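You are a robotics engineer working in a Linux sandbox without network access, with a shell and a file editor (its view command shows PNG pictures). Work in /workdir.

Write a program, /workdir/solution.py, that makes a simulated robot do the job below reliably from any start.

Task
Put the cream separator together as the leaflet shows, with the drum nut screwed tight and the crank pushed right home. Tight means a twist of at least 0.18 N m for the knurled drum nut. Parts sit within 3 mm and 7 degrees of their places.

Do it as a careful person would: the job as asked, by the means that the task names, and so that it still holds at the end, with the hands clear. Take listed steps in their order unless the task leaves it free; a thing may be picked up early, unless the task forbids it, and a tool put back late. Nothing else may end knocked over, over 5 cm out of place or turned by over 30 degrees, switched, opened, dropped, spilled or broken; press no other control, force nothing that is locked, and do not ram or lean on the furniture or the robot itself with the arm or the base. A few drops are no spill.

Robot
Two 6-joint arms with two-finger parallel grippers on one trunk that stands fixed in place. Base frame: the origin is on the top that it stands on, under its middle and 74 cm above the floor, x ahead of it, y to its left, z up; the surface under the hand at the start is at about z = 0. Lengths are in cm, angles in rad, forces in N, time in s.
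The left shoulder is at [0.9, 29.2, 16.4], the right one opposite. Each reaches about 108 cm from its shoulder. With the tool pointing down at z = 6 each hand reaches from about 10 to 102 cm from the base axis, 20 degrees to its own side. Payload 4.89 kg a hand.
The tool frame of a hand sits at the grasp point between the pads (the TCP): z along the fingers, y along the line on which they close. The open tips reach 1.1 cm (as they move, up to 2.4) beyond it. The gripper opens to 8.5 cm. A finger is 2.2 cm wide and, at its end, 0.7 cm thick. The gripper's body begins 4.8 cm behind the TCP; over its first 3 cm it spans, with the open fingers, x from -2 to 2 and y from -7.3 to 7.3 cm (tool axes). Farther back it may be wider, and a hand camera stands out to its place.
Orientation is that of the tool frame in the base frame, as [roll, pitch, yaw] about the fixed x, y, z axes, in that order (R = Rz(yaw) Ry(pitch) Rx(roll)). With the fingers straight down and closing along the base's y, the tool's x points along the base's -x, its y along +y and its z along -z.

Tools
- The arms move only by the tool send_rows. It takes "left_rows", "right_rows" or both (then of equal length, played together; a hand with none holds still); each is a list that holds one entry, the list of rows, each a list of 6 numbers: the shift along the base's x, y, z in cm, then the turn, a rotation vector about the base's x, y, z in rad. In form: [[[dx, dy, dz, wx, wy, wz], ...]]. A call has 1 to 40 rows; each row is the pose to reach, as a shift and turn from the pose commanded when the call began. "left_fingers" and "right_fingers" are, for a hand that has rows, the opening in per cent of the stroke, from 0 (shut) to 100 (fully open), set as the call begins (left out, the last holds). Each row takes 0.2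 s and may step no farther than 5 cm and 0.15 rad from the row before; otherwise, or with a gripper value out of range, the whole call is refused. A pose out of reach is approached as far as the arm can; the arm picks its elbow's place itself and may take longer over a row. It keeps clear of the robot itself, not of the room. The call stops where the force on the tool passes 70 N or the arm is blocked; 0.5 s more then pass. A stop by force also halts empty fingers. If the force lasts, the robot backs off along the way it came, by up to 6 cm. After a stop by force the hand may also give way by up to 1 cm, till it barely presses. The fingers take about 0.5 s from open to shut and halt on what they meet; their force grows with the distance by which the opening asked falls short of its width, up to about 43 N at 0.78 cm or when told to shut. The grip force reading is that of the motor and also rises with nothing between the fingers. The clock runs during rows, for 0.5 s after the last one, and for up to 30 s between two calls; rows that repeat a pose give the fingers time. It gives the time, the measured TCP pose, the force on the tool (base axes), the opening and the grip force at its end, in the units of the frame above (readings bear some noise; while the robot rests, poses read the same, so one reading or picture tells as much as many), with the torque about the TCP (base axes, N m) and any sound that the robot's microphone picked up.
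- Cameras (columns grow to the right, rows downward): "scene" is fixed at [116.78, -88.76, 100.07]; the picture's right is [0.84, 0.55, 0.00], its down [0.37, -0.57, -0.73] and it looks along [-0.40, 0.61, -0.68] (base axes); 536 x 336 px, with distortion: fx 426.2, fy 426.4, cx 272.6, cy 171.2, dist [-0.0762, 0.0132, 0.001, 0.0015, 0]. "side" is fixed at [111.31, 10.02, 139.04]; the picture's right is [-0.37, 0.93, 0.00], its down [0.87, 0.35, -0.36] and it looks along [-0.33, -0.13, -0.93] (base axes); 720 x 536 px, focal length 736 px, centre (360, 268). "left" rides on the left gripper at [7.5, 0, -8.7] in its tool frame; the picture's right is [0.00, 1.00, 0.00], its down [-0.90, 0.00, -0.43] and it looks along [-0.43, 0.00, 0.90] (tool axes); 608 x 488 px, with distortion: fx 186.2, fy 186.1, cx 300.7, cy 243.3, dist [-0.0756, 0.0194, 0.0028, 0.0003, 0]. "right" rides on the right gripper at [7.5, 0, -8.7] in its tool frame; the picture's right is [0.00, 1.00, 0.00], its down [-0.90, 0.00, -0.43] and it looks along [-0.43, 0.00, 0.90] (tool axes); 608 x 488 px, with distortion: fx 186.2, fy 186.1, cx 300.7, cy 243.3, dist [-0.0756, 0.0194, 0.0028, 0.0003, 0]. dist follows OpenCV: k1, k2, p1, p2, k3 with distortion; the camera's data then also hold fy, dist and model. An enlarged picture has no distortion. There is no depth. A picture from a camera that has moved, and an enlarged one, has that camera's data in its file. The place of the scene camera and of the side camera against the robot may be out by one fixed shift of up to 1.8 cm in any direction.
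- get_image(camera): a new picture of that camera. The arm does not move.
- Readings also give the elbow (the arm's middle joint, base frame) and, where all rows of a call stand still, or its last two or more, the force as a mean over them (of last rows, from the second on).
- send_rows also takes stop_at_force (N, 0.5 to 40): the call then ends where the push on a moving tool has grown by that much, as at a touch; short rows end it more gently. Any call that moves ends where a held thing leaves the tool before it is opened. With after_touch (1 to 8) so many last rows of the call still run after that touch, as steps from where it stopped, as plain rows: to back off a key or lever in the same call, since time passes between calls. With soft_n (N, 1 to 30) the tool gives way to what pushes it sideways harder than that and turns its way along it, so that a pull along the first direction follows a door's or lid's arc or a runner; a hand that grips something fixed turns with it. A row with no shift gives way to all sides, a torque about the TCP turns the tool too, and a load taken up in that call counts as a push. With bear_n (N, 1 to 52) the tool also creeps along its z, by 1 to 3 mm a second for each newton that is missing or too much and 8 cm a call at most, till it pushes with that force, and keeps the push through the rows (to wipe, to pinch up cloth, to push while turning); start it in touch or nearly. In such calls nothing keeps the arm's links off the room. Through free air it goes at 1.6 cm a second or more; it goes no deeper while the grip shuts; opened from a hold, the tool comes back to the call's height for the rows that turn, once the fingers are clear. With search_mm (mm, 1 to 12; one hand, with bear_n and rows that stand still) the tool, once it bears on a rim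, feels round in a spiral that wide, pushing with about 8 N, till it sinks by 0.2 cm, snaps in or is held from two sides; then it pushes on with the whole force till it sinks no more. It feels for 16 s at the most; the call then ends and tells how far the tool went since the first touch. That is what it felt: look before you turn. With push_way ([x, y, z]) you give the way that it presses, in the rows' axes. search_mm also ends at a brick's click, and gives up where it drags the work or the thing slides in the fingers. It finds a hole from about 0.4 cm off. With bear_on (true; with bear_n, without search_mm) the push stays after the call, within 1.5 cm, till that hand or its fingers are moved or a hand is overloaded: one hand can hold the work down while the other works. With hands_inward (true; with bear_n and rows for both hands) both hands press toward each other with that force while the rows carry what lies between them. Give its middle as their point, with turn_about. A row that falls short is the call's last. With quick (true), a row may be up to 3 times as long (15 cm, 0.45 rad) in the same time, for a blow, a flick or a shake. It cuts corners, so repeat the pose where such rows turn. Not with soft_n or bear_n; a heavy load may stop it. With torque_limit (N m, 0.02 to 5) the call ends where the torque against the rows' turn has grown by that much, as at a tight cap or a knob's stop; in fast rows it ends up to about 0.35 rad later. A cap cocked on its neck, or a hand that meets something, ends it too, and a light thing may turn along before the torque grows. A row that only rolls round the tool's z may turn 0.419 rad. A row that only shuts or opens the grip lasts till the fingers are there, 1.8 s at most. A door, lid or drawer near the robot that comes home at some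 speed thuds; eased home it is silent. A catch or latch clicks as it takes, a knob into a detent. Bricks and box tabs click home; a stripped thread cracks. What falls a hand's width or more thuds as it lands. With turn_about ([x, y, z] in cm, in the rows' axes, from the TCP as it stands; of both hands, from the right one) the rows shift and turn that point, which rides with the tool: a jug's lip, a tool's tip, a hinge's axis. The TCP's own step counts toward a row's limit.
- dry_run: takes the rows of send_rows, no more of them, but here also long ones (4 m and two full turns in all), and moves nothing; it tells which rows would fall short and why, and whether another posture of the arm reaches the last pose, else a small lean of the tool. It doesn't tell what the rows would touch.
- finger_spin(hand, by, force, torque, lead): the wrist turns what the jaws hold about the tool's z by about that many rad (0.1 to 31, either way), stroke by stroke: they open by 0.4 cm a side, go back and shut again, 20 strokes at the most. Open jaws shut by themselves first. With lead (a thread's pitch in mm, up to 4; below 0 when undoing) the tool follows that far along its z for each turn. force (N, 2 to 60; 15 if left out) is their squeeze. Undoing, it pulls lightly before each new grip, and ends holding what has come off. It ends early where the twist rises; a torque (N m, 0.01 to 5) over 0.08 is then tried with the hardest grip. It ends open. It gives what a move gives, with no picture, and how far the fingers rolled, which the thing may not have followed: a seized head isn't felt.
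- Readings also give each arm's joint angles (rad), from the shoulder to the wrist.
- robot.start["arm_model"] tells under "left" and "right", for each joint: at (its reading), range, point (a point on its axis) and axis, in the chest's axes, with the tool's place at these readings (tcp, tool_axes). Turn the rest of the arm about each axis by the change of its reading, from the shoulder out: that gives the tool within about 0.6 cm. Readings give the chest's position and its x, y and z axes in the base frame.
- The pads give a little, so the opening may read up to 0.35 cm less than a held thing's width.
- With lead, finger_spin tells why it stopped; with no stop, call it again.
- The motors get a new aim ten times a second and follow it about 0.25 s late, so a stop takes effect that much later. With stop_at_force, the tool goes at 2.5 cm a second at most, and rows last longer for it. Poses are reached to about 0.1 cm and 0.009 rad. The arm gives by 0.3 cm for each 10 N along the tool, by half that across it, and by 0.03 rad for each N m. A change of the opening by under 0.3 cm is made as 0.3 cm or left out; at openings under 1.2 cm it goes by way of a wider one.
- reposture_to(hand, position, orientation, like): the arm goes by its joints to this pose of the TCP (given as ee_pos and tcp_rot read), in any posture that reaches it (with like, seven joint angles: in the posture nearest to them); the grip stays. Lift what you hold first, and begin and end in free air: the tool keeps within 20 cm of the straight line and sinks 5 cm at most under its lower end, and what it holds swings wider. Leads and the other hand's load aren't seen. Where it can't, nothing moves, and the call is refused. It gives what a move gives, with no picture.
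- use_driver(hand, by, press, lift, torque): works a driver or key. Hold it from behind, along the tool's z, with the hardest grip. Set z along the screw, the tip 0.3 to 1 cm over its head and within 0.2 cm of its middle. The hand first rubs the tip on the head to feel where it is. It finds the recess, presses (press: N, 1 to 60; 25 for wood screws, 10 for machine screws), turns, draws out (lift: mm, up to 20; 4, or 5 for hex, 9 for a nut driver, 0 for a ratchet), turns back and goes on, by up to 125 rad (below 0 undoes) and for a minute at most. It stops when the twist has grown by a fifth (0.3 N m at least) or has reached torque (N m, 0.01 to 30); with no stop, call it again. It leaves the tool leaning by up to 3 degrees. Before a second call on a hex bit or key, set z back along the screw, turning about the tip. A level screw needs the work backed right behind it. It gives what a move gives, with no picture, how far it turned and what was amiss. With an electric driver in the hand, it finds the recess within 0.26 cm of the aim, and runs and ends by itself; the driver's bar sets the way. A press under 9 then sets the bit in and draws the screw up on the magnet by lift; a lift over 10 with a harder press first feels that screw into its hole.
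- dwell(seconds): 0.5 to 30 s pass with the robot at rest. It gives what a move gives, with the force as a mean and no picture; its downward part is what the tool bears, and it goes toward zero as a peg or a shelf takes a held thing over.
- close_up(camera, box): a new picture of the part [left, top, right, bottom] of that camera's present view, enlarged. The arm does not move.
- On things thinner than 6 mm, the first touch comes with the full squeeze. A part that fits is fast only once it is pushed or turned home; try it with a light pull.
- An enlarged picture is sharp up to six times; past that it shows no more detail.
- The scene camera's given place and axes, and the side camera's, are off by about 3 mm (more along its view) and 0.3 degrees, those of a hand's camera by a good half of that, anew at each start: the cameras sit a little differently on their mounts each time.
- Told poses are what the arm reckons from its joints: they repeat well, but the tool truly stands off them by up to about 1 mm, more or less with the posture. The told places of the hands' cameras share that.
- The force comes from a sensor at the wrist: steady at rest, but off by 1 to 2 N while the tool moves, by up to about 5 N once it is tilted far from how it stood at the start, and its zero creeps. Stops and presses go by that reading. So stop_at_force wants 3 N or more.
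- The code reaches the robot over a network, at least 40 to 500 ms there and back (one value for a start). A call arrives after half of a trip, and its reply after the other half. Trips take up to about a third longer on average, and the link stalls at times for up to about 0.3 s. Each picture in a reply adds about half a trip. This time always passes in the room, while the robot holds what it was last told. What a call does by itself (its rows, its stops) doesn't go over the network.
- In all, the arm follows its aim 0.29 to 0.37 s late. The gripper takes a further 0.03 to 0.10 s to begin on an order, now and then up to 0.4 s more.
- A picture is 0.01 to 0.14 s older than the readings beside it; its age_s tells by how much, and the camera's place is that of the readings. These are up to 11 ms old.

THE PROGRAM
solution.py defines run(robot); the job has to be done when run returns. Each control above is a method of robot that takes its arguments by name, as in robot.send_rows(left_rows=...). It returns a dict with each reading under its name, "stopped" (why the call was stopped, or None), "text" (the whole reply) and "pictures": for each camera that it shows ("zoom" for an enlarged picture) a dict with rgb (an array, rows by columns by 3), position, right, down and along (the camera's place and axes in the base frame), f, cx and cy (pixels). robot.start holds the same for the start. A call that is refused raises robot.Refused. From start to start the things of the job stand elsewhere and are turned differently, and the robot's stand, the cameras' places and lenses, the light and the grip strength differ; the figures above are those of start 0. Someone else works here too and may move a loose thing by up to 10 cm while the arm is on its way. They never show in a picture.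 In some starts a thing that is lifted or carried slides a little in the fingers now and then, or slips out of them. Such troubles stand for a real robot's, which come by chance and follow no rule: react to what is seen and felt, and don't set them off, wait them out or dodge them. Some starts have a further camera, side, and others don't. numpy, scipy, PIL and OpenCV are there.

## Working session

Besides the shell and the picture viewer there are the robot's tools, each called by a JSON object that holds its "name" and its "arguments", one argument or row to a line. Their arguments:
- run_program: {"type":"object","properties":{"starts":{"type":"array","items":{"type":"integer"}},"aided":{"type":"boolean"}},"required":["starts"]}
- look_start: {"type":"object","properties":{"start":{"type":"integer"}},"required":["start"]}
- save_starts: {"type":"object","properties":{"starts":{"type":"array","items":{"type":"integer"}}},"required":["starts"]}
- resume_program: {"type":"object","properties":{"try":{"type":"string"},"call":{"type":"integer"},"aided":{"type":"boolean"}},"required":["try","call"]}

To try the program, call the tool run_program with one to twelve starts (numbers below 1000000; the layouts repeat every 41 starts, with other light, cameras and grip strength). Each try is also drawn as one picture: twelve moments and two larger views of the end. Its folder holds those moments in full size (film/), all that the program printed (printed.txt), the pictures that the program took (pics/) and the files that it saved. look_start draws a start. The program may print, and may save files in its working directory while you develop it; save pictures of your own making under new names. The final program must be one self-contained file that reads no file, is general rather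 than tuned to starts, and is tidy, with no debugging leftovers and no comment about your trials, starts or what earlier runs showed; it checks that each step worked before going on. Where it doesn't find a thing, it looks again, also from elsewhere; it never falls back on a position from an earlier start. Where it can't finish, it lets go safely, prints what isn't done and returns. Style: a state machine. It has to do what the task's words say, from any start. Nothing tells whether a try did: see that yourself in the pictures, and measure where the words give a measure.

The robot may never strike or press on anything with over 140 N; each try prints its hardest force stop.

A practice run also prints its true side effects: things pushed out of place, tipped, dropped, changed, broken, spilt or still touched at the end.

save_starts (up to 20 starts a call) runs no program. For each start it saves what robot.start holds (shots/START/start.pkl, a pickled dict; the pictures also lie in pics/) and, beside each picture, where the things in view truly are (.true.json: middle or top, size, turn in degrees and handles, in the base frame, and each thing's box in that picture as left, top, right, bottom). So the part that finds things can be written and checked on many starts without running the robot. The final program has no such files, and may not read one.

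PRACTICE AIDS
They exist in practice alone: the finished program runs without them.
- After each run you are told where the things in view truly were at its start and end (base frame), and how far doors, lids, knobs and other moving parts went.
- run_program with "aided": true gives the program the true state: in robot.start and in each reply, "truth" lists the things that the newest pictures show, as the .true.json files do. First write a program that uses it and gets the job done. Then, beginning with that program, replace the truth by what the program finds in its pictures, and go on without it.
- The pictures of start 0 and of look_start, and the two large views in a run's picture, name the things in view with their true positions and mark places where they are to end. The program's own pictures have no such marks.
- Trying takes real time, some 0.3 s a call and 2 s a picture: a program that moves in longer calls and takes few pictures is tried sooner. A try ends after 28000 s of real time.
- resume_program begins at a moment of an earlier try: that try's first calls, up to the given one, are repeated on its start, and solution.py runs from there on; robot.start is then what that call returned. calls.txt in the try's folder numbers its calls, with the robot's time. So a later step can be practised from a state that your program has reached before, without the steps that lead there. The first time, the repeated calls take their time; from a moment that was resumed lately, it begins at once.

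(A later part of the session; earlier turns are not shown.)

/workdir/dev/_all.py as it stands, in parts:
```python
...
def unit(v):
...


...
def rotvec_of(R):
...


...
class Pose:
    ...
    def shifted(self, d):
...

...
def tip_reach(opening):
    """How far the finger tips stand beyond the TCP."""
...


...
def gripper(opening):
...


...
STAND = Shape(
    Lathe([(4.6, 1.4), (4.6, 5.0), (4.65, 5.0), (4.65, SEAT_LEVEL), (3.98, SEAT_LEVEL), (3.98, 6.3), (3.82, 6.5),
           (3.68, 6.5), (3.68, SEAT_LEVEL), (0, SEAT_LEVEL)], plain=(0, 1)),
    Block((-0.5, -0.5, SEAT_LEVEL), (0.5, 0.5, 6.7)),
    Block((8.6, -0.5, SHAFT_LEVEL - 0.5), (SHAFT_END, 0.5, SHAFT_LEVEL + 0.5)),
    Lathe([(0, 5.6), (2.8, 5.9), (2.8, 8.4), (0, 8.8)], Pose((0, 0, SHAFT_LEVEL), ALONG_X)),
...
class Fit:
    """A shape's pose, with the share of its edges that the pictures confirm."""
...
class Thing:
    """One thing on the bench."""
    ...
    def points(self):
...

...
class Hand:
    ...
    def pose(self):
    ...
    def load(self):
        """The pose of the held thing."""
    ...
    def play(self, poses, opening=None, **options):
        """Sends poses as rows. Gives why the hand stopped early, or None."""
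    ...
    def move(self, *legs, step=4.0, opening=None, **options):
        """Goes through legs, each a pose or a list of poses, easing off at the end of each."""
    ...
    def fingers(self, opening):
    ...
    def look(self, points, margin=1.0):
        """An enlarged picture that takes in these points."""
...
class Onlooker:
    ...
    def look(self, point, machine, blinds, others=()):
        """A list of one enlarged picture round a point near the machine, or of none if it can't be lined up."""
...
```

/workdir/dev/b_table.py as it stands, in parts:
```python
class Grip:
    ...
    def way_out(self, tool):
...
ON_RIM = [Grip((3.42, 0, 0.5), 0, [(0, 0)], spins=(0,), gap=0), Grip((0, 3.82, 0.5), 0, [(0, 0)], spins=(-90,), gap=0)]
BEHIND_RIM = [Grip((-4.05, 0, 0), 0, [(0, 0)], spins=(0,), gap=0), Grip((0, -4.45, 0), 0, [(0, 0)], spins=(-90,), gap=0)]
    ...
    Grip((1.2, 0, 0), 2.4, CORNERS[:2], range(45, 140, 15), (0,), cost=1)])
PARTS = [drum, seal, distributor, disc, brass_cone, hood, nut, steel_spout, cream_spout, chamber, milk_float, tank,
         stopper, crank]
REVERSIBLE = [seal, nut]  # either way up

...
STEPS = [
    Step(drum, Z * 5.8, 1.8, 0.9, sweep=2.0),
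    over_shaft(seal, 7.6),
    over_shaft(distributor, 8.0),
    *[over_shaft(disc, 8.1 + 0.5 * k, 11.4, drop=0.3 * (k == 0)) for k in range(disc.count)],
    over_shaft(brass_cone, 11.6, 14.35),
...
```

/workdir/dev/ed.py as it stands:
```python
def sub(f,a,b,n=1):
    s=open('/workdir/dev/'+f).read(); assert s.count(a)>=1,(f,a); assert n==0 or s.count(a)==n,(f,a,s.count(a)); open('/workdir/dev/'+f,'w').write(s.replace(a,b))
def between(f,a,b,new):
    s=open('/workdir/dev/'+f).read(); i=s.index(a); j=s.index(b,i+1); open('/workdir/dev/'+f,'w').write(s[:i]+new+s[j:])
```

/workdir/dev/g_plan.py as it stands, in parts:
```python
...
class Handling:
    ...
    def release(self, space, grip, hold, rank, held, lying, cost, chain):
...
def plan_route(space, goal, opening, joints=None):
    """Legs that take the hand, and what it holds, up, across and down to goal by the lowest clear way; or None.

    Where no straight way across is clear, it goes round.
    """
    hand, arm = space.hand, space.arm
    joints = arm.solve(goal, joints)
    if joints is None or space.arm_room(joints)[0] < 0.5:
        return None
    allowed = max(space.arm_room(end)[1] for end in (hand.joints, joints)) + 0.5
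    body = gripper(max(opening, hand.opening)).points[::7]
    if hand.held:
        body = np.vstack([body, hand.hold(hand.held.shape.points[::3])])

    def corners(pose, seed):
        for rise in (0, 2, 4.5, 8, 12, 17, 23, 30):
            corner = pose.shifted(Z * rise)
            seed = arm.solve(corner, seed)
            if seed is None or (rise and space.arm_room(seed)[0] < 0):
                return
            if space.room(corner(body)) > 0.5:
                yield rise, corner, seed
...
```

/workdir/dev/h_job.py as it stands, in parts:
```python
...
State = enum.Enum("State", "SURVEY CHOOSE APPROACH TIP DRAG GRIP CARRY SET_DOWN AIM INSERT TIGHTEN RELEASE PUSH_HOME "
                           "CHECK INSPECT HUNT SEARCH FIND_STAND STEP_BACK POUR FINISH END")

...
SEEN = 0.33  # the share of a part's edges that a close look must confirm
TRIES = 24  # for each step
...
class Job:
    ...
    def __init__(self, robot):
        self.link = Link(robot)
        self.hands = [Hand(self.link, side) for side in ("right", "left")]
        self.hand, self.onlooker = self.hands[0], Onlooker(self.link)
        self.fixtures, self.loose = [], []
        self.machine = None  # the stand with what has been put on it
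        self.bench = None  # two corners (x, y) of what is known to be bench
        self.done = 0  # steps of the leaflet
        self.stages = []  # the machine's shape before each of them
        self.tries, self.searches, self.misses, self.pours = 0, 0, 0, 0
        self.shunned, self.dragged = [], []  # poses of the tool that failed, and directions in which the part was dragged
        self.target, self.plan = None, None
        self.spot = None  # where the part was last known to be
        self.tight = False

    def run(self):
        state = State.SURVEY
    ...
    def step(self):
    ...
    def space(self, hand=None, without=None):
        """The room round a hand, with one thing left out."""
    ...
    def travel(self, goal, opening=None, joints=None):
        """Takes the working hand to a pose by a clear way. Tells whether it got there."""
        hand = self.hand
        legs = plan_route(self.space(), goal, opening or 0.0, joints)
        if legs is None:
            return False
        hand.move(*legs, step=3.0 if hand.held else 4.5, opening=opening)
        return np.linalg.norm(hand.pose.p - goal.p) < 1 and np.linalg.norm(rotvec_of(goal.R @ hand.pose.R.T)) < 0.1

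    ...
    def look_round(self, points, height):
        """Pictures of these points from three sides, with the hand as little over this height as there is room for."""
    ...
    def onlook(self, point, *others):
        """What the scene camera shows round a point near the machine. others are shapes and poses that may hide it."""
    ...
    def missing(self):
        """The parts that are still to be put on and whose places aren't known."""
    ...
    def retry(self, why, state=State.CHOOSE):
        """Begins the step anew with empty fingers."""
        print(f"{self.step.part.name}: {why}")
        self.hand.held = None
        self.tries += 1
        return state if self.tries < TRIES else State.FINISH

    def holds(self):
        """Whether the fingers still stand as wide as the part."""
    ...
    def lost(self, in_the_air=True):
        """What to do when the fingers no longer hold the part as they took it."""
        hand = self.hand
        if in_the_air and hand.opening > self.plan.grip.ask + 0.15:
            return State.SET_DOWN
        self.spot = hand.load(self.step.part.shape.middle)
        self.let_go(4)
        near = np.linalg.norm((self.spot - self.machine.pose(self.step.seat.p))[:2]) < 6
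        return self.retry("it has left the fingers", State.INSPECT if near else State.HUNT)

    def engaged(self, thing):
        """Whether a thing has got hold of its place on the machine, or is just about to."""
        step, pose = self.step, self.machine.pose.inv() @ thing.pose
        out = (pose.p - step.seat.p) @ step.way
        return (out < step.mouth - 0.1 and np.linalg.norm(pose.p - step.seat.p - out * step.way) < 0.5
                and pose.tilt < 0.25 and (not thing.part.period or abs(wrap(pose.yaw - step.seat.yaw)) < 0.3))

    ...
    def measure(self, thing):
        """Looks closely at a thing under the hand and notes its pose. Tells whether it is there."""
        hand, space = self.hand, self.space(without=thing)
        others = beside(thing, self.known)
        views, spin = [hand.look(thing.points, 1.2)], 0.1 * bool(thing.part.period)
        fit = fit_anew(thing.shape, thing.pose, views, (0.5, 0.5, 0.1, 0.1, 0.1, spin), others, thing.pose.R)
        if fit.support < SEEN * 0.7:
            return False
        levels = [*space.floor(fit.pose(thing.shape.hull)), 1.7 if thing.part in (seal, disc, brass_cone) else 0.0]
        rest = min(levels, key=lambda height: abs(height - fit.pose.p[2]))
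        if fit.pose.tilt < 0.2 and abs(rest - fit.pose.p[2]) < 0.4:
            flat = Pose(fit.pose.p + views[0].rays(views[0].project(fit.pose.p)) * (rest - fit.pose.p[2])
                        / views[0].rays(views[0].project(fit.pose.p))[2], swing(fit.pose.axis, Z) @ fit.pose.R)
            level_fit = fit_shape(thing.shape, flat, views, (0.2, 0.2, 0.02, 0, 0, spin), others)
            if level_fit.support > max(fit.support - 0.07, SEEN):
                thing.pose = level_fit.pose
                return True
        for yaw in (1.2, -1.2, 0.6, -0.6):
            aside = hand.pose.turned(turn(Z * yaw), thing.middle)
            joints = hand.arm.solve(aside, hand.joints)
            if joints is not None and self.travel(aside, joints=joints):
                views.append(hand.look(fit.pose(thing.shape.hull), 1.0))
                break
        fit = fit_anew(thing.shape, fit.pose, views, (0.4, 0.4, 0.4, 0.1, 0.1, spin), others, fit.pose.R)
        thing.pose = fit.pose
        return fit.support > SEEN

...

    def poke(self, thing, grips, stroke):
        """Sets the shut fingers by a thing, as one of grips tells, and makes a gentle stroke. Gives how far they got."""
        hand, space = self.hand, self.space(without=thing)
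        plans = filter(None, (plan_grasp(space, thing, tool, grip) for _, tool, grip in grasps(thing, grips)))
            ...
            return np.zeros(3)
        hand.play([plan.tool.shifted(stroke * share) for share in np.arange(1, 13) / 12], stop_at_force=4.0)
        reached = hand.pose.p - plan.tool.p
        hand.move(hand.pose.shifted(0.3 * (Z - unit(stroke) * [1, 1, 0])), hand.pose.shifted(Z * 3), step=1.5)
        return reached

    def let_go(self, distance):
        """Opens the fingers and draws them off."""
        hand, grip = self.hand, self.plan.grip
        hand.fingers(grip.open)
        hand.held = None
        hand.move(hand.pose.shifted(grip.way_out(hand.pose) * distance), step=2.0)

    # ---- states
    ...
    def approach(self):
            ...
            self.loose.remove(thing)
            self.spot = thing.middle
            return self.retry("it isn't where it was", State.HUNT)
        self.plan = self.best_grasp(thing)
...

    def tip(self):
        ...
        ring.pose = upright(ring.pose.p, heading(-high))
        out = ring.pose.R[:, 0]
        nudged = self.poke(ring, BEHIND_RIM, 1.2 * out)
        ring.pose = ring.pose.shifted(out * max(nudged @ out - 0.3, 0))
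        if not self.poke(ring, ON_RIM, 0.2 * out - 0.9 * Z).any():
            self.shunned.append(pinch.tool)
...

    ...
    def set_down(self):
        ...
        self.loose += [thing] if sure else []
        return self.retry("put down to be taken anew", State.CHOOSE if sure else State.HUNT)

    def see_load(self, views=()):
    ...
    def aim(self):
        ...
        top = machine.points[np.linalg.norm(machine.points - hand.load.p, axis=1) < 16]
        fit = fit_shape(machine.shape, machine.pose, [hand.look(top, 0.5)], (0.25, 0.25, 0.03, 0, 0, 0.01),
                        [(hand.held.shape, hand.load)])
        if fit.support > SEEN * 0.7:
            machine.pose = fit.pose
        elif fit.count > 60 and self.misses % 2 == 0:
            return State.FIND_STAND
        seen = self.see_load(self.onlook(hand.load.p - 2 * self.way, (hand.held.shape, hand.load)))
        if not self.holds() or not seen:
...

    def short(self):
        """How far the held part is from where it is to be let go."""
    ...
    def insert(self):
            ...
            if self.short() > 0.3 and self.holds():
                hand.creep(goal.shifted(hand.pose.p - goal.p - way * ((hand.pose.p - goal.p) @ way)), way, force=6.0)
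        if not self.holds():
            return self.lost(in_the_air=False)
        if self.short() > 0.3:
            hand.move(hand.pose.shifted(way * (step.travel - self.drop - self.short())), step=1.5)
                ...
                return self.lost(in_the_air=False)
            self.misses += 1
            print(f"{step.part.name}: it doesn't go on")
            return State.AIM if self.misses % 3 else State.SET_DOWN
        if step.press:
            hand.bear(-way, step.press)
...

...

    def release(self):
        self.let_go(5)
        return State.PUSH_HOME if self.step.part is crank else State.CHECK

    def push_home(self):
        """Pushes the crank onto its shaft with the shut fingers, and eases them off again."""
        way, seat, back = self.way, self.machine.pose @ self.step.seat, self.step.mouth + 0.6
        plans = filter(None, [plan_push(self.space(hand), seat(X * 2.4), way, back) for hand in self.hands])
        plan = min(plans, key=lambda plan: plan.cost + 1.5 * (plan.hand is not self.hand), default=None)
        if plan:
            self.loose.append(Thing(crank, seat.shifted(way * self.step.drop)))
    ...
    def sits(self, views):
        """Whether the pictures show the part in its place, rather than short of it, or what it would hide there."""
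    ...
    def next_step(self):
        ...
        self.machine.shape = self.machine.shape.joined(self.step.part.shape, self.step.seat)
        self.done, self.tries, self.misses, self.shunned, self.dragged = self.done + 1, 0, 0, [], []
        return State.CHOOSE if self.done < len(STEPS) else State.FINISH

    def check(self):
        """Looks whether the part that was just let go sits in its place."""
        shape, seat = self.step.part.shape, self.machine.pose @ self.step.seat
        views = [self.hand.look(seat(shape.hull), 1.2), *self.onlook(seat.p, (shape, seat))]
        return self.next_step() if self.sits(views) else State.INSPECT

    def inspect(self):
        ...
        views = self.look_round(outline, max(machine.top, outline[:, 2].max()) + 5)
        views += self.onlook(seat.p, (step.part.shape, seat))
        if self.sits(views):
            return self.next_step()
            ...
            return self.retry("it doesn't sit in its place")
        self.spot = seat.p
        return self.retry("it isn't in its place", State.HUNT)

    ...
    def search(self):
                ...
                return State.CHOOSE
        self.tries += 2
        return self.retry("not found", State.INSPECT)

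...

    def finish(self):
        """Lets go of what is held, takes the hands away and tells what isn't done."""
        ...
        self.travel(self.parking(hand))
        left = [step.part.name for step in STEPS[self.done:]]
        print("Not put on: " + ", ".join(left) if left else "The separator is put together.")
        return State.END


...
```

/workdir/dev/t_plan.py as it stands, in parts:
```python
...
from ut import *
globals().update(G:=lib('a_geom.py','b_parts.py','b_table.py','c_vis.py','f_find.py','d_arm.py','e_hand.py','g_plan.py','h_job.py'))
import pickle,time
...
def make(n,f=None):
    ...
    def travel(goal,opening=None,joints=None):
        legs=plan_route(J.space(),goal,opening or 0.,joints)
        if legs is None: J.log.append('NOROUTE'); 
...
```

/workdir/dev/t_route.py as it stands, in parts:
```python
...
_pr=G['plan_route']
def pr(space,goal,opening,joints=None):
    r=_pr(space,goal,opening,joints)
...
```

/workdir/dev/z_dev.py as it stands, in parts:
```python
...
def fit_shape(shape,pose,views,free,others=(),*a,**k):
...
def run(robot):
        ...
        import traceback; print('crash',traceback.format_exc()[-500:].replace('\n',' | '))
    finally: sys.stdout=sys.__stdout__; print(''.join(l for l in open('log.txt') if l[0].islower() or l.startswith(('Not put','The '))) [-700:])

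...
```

```bash
cd /workdir/dev; python3 - <<'E'
from ed import *
f='h_job.py'
sub(f,'"CHECK INSPECT HUNT SEARCH FIND_STAND STEP_BACK POUR FINISH END")','"CHECK INSPECT HUNT SEARCH FIND_STAND STEP_BACK POUR REVIEW FINISH END")')
sub(f,'''        self.tight = False

    def run''','''        self.stand_sought = False  # in this try
        self.tight = False
        self.shifted = []  # parts that have left their places again

    def run''')
sub(f,'''        self.hand.held = None
        self.tries += 1
        return state if self.tries < TRIES else State.FINISH
''','''        self.hand.held, self.tries, self.stand_sought = None, self.tries + 1, False
        return state if self.tries < TRIES else State.FINISH

    def mislaid(self, why, spot):
        """Begins the step anew with a look round the spot where the part was; from near its place it may have slid home."""
        self.spot = spot
        near = np.linalg.norm((spot - self.machine.pose(self.step.seat.p))[:2]) < 6
        return self.retry(why, State.INSPECT if near else State.HUNT)
''')
sub(f,'''        self.spot = hand.load(self.step.part.shape.middle)
        self.let_go(4)
        near = np.linalg.norm((self.spot - self.machine.pose(self.step.seat.p))[:2]) < 6
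        return self.retry("it has left the fingers", State.INSPECT if near else State.HUNT)
''','''        spot = hand.load(self.step.part.shape.middle)
        self.let_go(4)
        return self.mislaid("it has left the fingers", spot)

    def follow_machine(self, views, *others):
        """Fits the machine's pose to pictures in which others may hide it. Tells whether they leave no need to seek it."""
        fit = fit_shape(self.machine.shape, self.machine.pose, views, (0.25, 0.25, 0.03, 0, 0, 0.01), others)
        if fit.support > SEEN * 0.7:
            self.machine.pose = fit.pose
        return fit.support > SEEN * 0.7 or fit.count < 60 or self.stand_sought
''')
sub(f,'''        if fit.support < SEEN * 0.7:
            return False
        levels''','''        if fit.count < 60:
            fit = Fit(thing.pose)
        elif fit.support < SEEN * 0.7:
            return False
        levels''')
sub(f,'''    def poke(self, thing, grips, stroke):
        """Sets the shut fingers by a thing, as one of grips tells, and makes a gentle stroke. Gives how far they got."""''','''    def poke(self, thing, grips, stroke, force):
        """Sets the shut fingers by a thing, as one of grips tells, and takes them through the shifts of a stroke.

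        Gives how far they got.
        """''')
sub(f,'''        hand.play([plan.tool.shifted(stroke * share) for share in np.arange(1, 13) / 12], stop_at_force=4.0)
        reached = hand.pose.p - plan.tool.p
        hand.move(hand.pose.shifted(0.3 * (Z - unit(stroke) * [1, 1, 0])), hand.pose.shifted(Z * 3), step=1.5)
''','''        hand.play([plan.tool.shifted(shift) for shift in stroke], stop_at_force=force)
        reached = hand.pose.p - plan.tool.p
        hand.move(hand.pose.shifted(0.3 * (Z - unit(stroke[-1]) * [1, 1, 0])), hand.pose.shifted(Z * 3), step=1.5)
''')
sub(f,'''        out = ring.pose.R[:, 0]
        nudged = self.poke(ring, BEHIND_RIM, 1.2 * out)
''','''        out, shares = ring.pose.R[:, 0], np.arange(1, 13)[:, None] / 12
        nudged = self.poke(ring, BEHIND_RIM, 1.2 * out * shares, 4.0)
''')
sub(f,'''if not self.poke(ring, ON_RIM, 0.2 * out - 0.9 * Z).any():''','''if not self.poke(ring, ON_RIM, 0.25 * out * shares ** 3 - 0.82 * Z * shares, 11.0).any():''')
sub(f,'''            self.spot = thing.middle
            return self.retry("it isn't where it was", State.HUNT)''','''            return self.mislaid("it isn't where it was", thing.middle)''')
sub(f,'''        self.spot = thing.middle
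        return self.retry("there is no room to take it", State.HUNT)''','''        return self.mislaid("there is no room to take it", thing.middle)''')
sub(f,'''        return self.retry("put down to be taken anew", State.CHOOSE if sure else State.HUNT)
''','''        blocked, self.misses = self.misses >= 3, 0
        return self.retry("put down to be taken anew", State.HUNT if not sure else State.INSPECT if blocked else State.CHOOSE)
''')
sub(f,'''        fit = fit_shape(machine.shape, machine.pose, [hand.look(top, 0.5)], (0.25, 0.25, 0.03, 0, 0, 0.01),
                        [(hand.held.shape, hand.load)])
        if fit.support > SEEN * 0.7:
            machine.pose = fit.pose
        elif fit.count > 60 and self.misses % 2 == 0:
            return State.FIND_STAND
''','''        if not self.follow_machine([hand.look(top, 0.5)], (hand.held.shape, hand.load)):
            return State.FIND_STAND
''')
sub(f,'''way, force=6.0)
        if not self.holds():''','''way, force=6.0)
            elif step.part is crank:
                hand.move(hand.pose.shifted(-way * self.short()), step=0.4)
        if not self.holds():''')
sub(f,'return State.AIM if self.misses % 3 else State.SET_DOWN','return State.AIM if self.misses < 3 else State.SET_DOWN')
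sub(f,'''    def release(self):
        self.let_go(5)
        return State.PUSH_HOME if self.step.part is crank else State.CHECK
''','''    def release(self):
        """Lets go of the part. The fingers rise over the machine's top, or come out from under the crank's hub."""
        hand, out = self.hand, self.plan.grip.way_out(self.hand.pose)
        if self.step.part is crank:
            self.let_go(4, 2 * unit(out * [1, 1, 0]) * (out[2] < 0.72))
            return State.PUSH_HOME
        top = max(self.machine.top, Thing(self.step.part, hand.load).top)
        self.let_go(max(5, (top + 1 - hand.pose(Z * tip_reach(0.0))[2]) * (out[2] > 0.9)))
        return State.CHECK
''')
sub(f,'''    def let_go(self, distance):
        """Opens the fingers and draws them off."""
        hand, grip = self.hand, self.plan.grip
        hand.fingers(grip.open)
        hand.held = None
        hand.move(hand.pose.shifted(grip.way_out(hand.pose) * distance), step=2.0)
''','''    def let_go(self, distance, first=0 * Z):
        """Opens the fingers and draws them off, after a first shift."""
        hand, grip = self.hand, self.plan.grip
        hand.fingers(grip.open)
        hand.held, free = None, hand.pose.shifted(first)
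        hand.move([free, free.shifted(grip.way_out(free) * distance)], step=2.0)
''')
sub(f,'''        self.done, self.tries, self.misses, self.shunned, self.dragged = self.done + 1, 0, 0, [], []
        return State.CHOOSE if self.done < len(STEPS) else State.FINISH
''','''        self.done, self.tries, self.misses, self.shunned, self.dragged = self.done + 1, 0, 0, [], []
        self.stand_sought = False
        return State.CHOOSE if self.done < len(STEPS) else State.REVIEW
''')
sub(f,'''        views = [self.hand.look(seat(shape.hull), 1.2), *self.onlook(seat.p, (shape, seat))]
        return self.next_step() if self.sits(views) else State.INSPECT
''','''        views = [self.hand.look(seat(shape.hull), 2.5 if self.step.part is crank else 1.2)]
        found = self.follow_machine(views, (shape, seat))
        return self.next_step() if found and self.sits(views + self.onlook(seat.p, (shape, seat))) else State.INSPECT
''')
sub(f,'''        views += self.onlook(seat.p, (step.part.shape, seat))
        if self.sits(views):''','''        if not self.follow_machine(views, (step.part.shape, seat)):
            return State.FIND_STAND
        seat = machine.pose @ step.seat
        views += self.onlook(seat.p, (step.part.shape, seat))
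        if self.sits(views):''')
sub(f,'''        self.spot = seat.p
        return self.retry("it isn't in its place", State.HUNT)''','''        self.spot = seat.p
        return self.retry("it isn't in its place", State.HUNT if step.part in self.missing() else State.CHOOSE)''')
sub(f,'''        self.tries += 2
        return self.retry("not found"''','''        self.tries += 4
        return self.retry("not found"''')
sub(f,'''        self.misses += 1
        return State.CARRY if self.holds() else self.lost()

    def step_back''','''        self.stand_sought = True
        return State.INSPECT if not self.hand.held else State.CARRY if self.holds() else self.lost()

    def step_back''')
sub(f,'''    def finish(self):''','''    def review(self):
        """Looks from three sides whether the parts that still show have kept their places."""
        views = self.look_round(self.machine.points, self.machine.top + 6)
        self.follow_machine(views)
        placed = {step.part: (step.part.shape, self.machine.pose @ step.seat) for step in STEPS}
        placed[stand] = STAND, self.machine.pose
        for part in (steel_spout, cream_spout, tank, stopper, crank):
            (shape, seat), others = placed[part], [placed[other] for other in placed if other is not part]
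            fit = fit_shape(shape, seat, views, (0.05, 0.05, 0.05, 0.01, 0.01, 0.05 * bool(part.period)), others)
            turned = np.linalg.norm(rotvec_of(fit.pose.R @ seat.R.T))
            if fit.count > 60 and (fit.support < SEEN * 0.6 or np.linalg.norm(fit.pose.p - seat.p) > 0.3 or turned > 0.12):
                self.shifted.append(part.name)
        return State.FINISH

    def finish(self):''')
sub(f,'''        left = [step.part.name for step in STEPS[self.done:]]
        print("Not put on: " + ", ".join(left) if left else "The separator is put together.")''','''        left = self.shifted + [step.part.name for step in STEPS[self.done:]]
        print("Not in place: " + ", ".join(left) if left else "The separator is put together.")''')
sub('g_plan.py','''    body = gripper(max(opening, hand.opening)).points[::7]
    if hand.held:
        body = np.vstack([body, hand.hold(hand.held.shape.points[::3])])
''','''    body = np.vstack([gripper(width).points[::7] for width in {hand.opening, hand.opening if opening is None else opening}])
    if hand.held:
        body = np.vstack([body, hand.hold(hand.held.shape.points[::3])])
''')
sub(f,'legs = plan_route(self.space(), goal, opening or 0.0, joints)','legs = plan_route(self.space(), goal, opening, joints)')
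sub('t_plan.py','opening or 0.,joints','opening,joints')
sub('z_dev.py',"('Not put','The ')","('Not in','The ')")
sub('b_table.py','''PARTS = [drum, seal, distributor, disc, brass_cone, hood, nut, steel_spout, cream_spout, chamber, milk_float, tank,
         stopper, crank]
''','')
E
grep -n "PARTS" *.py | grep -v -E "^(_all|e[0-9]|e_fix)" | cut -c1-80
```

```text
t_det.py:23:    for part in FIXTURES+[stand]+PARTS:
t_det2.py:9:    want=[p for p in PARTS for _ in range(p.count)]
t_det2.py:24:    for p in FIXTURES+[stand]+PARTS:
t_plan.py:15:    J=Job(Fake(n)); PB={p.name:p for p in PARTS+FIXTURES+[stand]}
t_plan.py:17:    J.fixtures=[t for t in th if t.part in FIXTURES]; J.machine=[t 
z_dev.py:8:SHAPES={id(p.shape):p.name for p in PARTS+FIXTURES+[stand]}
```

```bash
cd /workdir/dev; ls; cat mk.sh; head -30 z_dev.py; grep -n "PARTS" *.py | head -20; wc -l *.py
```

```text
_all.py
a_geom.py
b_parts.py
b_table.py
c_vis.py
d_arm.py
e1.py
e10.py
e11.py
e12.py
e13.py
e14.py
e15.py
e16.py
e17.py
e18.py
e19.py
e2.py
e20.py
e21.py
e22.py
e3.py
e4.py
e5.py
e6.py
e7.py
e8.py
e9.py
e_fix1.py
e_fix2.py
e_fix3.py
e_fix4.py
e_fix5.py
e_hand.py
ed.py
f_find.py
fl.sh
g_leaf.py
g_more.py
g_parts.py
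g_plan.py
g_stand.py
geofit.py
h_job.py
lg.sh
lib0.py
mk.sh
ortho.py
t1.py
t_arm.py
t_armov.py
t_brush.py
t_crank.py
t_crank2.py
t_det.py
t_det2.py
t_drum.py
t_fix.py
t_leaf.py
t_lean.py
t_loc0.py
t_mem.py
t_mos.py
t_mos2.py
t_plan.py
t_pour.py
t_push.py
t_rep.py
t_route.py
t_s2.py
t_seat.py
t_slide.py
t_stat.py
t_tab.py
t_v.py
t_w10.py
t_w9.py
t_why.py
t_x.py
ut.py
x_lib.py
y_k.py
y_pour.py
y_seat.py
y_skip.py
y_touch.py
z_dev.py
#!/bin/bash
# ./mk.sh [extra dev files]; no extras = the final program
cd /workdir/dev; cat a_geom.py b_parts.py b_table.py c_vis.py f_find.py d_arm.py e_hand.py g_plan.py h_job.py "$@" > /workdir/solution.py
python3 -m pyflakes /workdir/solution.py 2>/dev/null | head; python3 -c "import ast;ast.parse(open('/workdir/solution.py').read())"


# ---- development logging (not part of the final program)
import time, pickle
def r2(v,n=2): return np.round(np.asarray(v,float),n).tolist()
def ps(P): return '%s y%.0f t%.1f'%(r2(P.p),np.degrees(P.yaw),np.degrees(P.tilt))
NAMES={'stand':'separator stand','seal':'drum seal','distributor':'milk distributor','hood':'drum hood','float':'milk float','stopper':'milk stopper','crank':'separator crank'}
SHAPES={id(p.shape):p.name for p in PARTS+FIXTURES+[stand]}
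DEV={'job':None,'n':0,'state':'','truth':[]}
_fit=fit_shape
def fit_shape(shape,pose,views,free,others=(),*a,**k):
    f=_fit(shape,pose,views,free,others,*a,**k); show(f,shape,pose,views,others); return f
def show(f,shape,pose,views,others):
    if views and not isinstance(views[0],TopView) and not DEV.get('quiet'):
        name=SHAPES.get(id(shape),'machine'); m=f.pose(shape.middle)
        T=sorted([t for t in DEV['truth'] if t['name']==NAMES.get(name,name)],key=lambda t:np.linalg.norm(m-t['centre']))
        print('      fit %s s%.2f n%d d%s -> %s'%(name,f.support,f.count,r2(f.pose.p-pose.p),ps(f.pose)),('err %s t%s'%(r2(m-T[0]['centre']),T[0]['tilt']) if T else ''),'#%d'%DEV['n'])
        v=views[-1]; im=v.rgb[:,:,::-1].copy(); pts,_=seen_edges(shape,f.pose,v,others)
        for u,w in v.project(f.pose(pts)):
            if abs(u)<5000 and abs(w)<5000: cv2.circle(im,(int(u*16),int(w*16)),14,(0,255,0),-1,cv2.LINE_AA,4)
        cv2.imwrite('o%03d_%s_%s.jpg'%(DEV['n'],DEV['state'],name.replace(' ','_')),im,[1,80]); DEV['n']+=1
_anew=fit_anew
def fit_anew(shape,pose,views,free,others=(),frame=np.eye(3)):
    q=DEV.get('quiet'); DEV['quiet']=True; f=_anew(shape,pose,views,free,others,frame); DEV['quiet']=q
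    show(f,shape,pose,views,others); return f
_call=Link.call
def call(self,control,**a):
    r=_call(self,control,**a); DEV['calls']=DEV.get('calls',0)+1
    if r.get('truth'): DEV['truth']=r['truth']
    job=DEV['job']; h=job.hand
_all.py:481:PARTS = [drum, seal, distributor, disc, brass_cone, hood, nut, steel_spout, cream_spout, chamber, milk_float, tank,
t_det.py:23:    for part in FIXTURES+[stand]+PARTS:
t_det2.py:9:    want=[p for p in PARTS for _ in range(p.count)]
t_det2.py:24:    for p in FIXTURES+[stand]+PARTS:
t_plan.py:15:    J=Job(Fake(n)); PB={p.name:p for p in PARTS+FIXTURES+[stand]}
t_plan.py:17:    J.fixtures=[t for t in th if t.part in FIXTURES]; J.machine=[t for t in th if t.part is stand][0]; J.loose=[t for t in th if t.part in PARTS]
z_dev.py:8:SHAPES={id(p.shape):p.name for p in PARTS+FIXTURES+[stand]}
  2395 _all.py
   267 a_geom.py
    99 b_parts.py
   149 b_table.py
   184 c_vis.py
    62 d_arm.py
    14 e1.py
    33 e10.py
    19 e11.py
    13 e12.py
    14 e13.py
    12 e14.py
    28 e15.py
    10 e16.py
    19 e17.py
    34 e18.py
    12 e19.py
    21 e2.py
    28 e20.py
    37 e21.py
    28 e22.py
    25 e3.py
    43 e4.py
    19 e5.py
     8 e6.py
    41 e7.py
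    11 e8.py
    13 e9.py
   100 e_fix1.py
    83 e_fix2.py
    64 e_fix3.py
    16 e_fix4.py
    47 e_fix5.py
   170 e_hand.py
     4 ed.py
   345 f_find.py
    15 g_leaf.py
    37 g_more.py
    48 g_parts.py
   394 g_plan.py
    13 g_stand.py
    51 geofit.py
   754 h_job.py
    67 lib0.py
    15 ortho.py
    11 t1.py
    13 t_arm.py
    10 t_armov.py
    16 t_brush.py
    15 t_crank.py
    19 t_crank2.py
    31 t_det.py
    25 t_det2.py
     6 t_drum.py
    13 t_fix.py
    10 t_leaf.py
    14 t_lean.py
     9 t_loc0.py
    13 t_mem.py
    11 t_mos.py
    15 t_mos2.py
    63 t_plan.py
    24 t_pour.py
     8 t_push.py
    11 t_rep.py
    26 t_route.py
    12 t_s2.py
    19 t_seat.py
    12 t_slide.py
    14 t_stat.py
    17 t_tab.py
    24 t_v.py
    26 t_w10.py
    14 t_w9.py
    31 t_why.py
     8 t_x.py
    42 ut.py
    74 x_lib.py
     1 y_k.py
     7 y_pour.py
    18 y_seat.py
     5 y_skip.py
    25 y_touch.py
    94 z_dev.py
  6667 total
```

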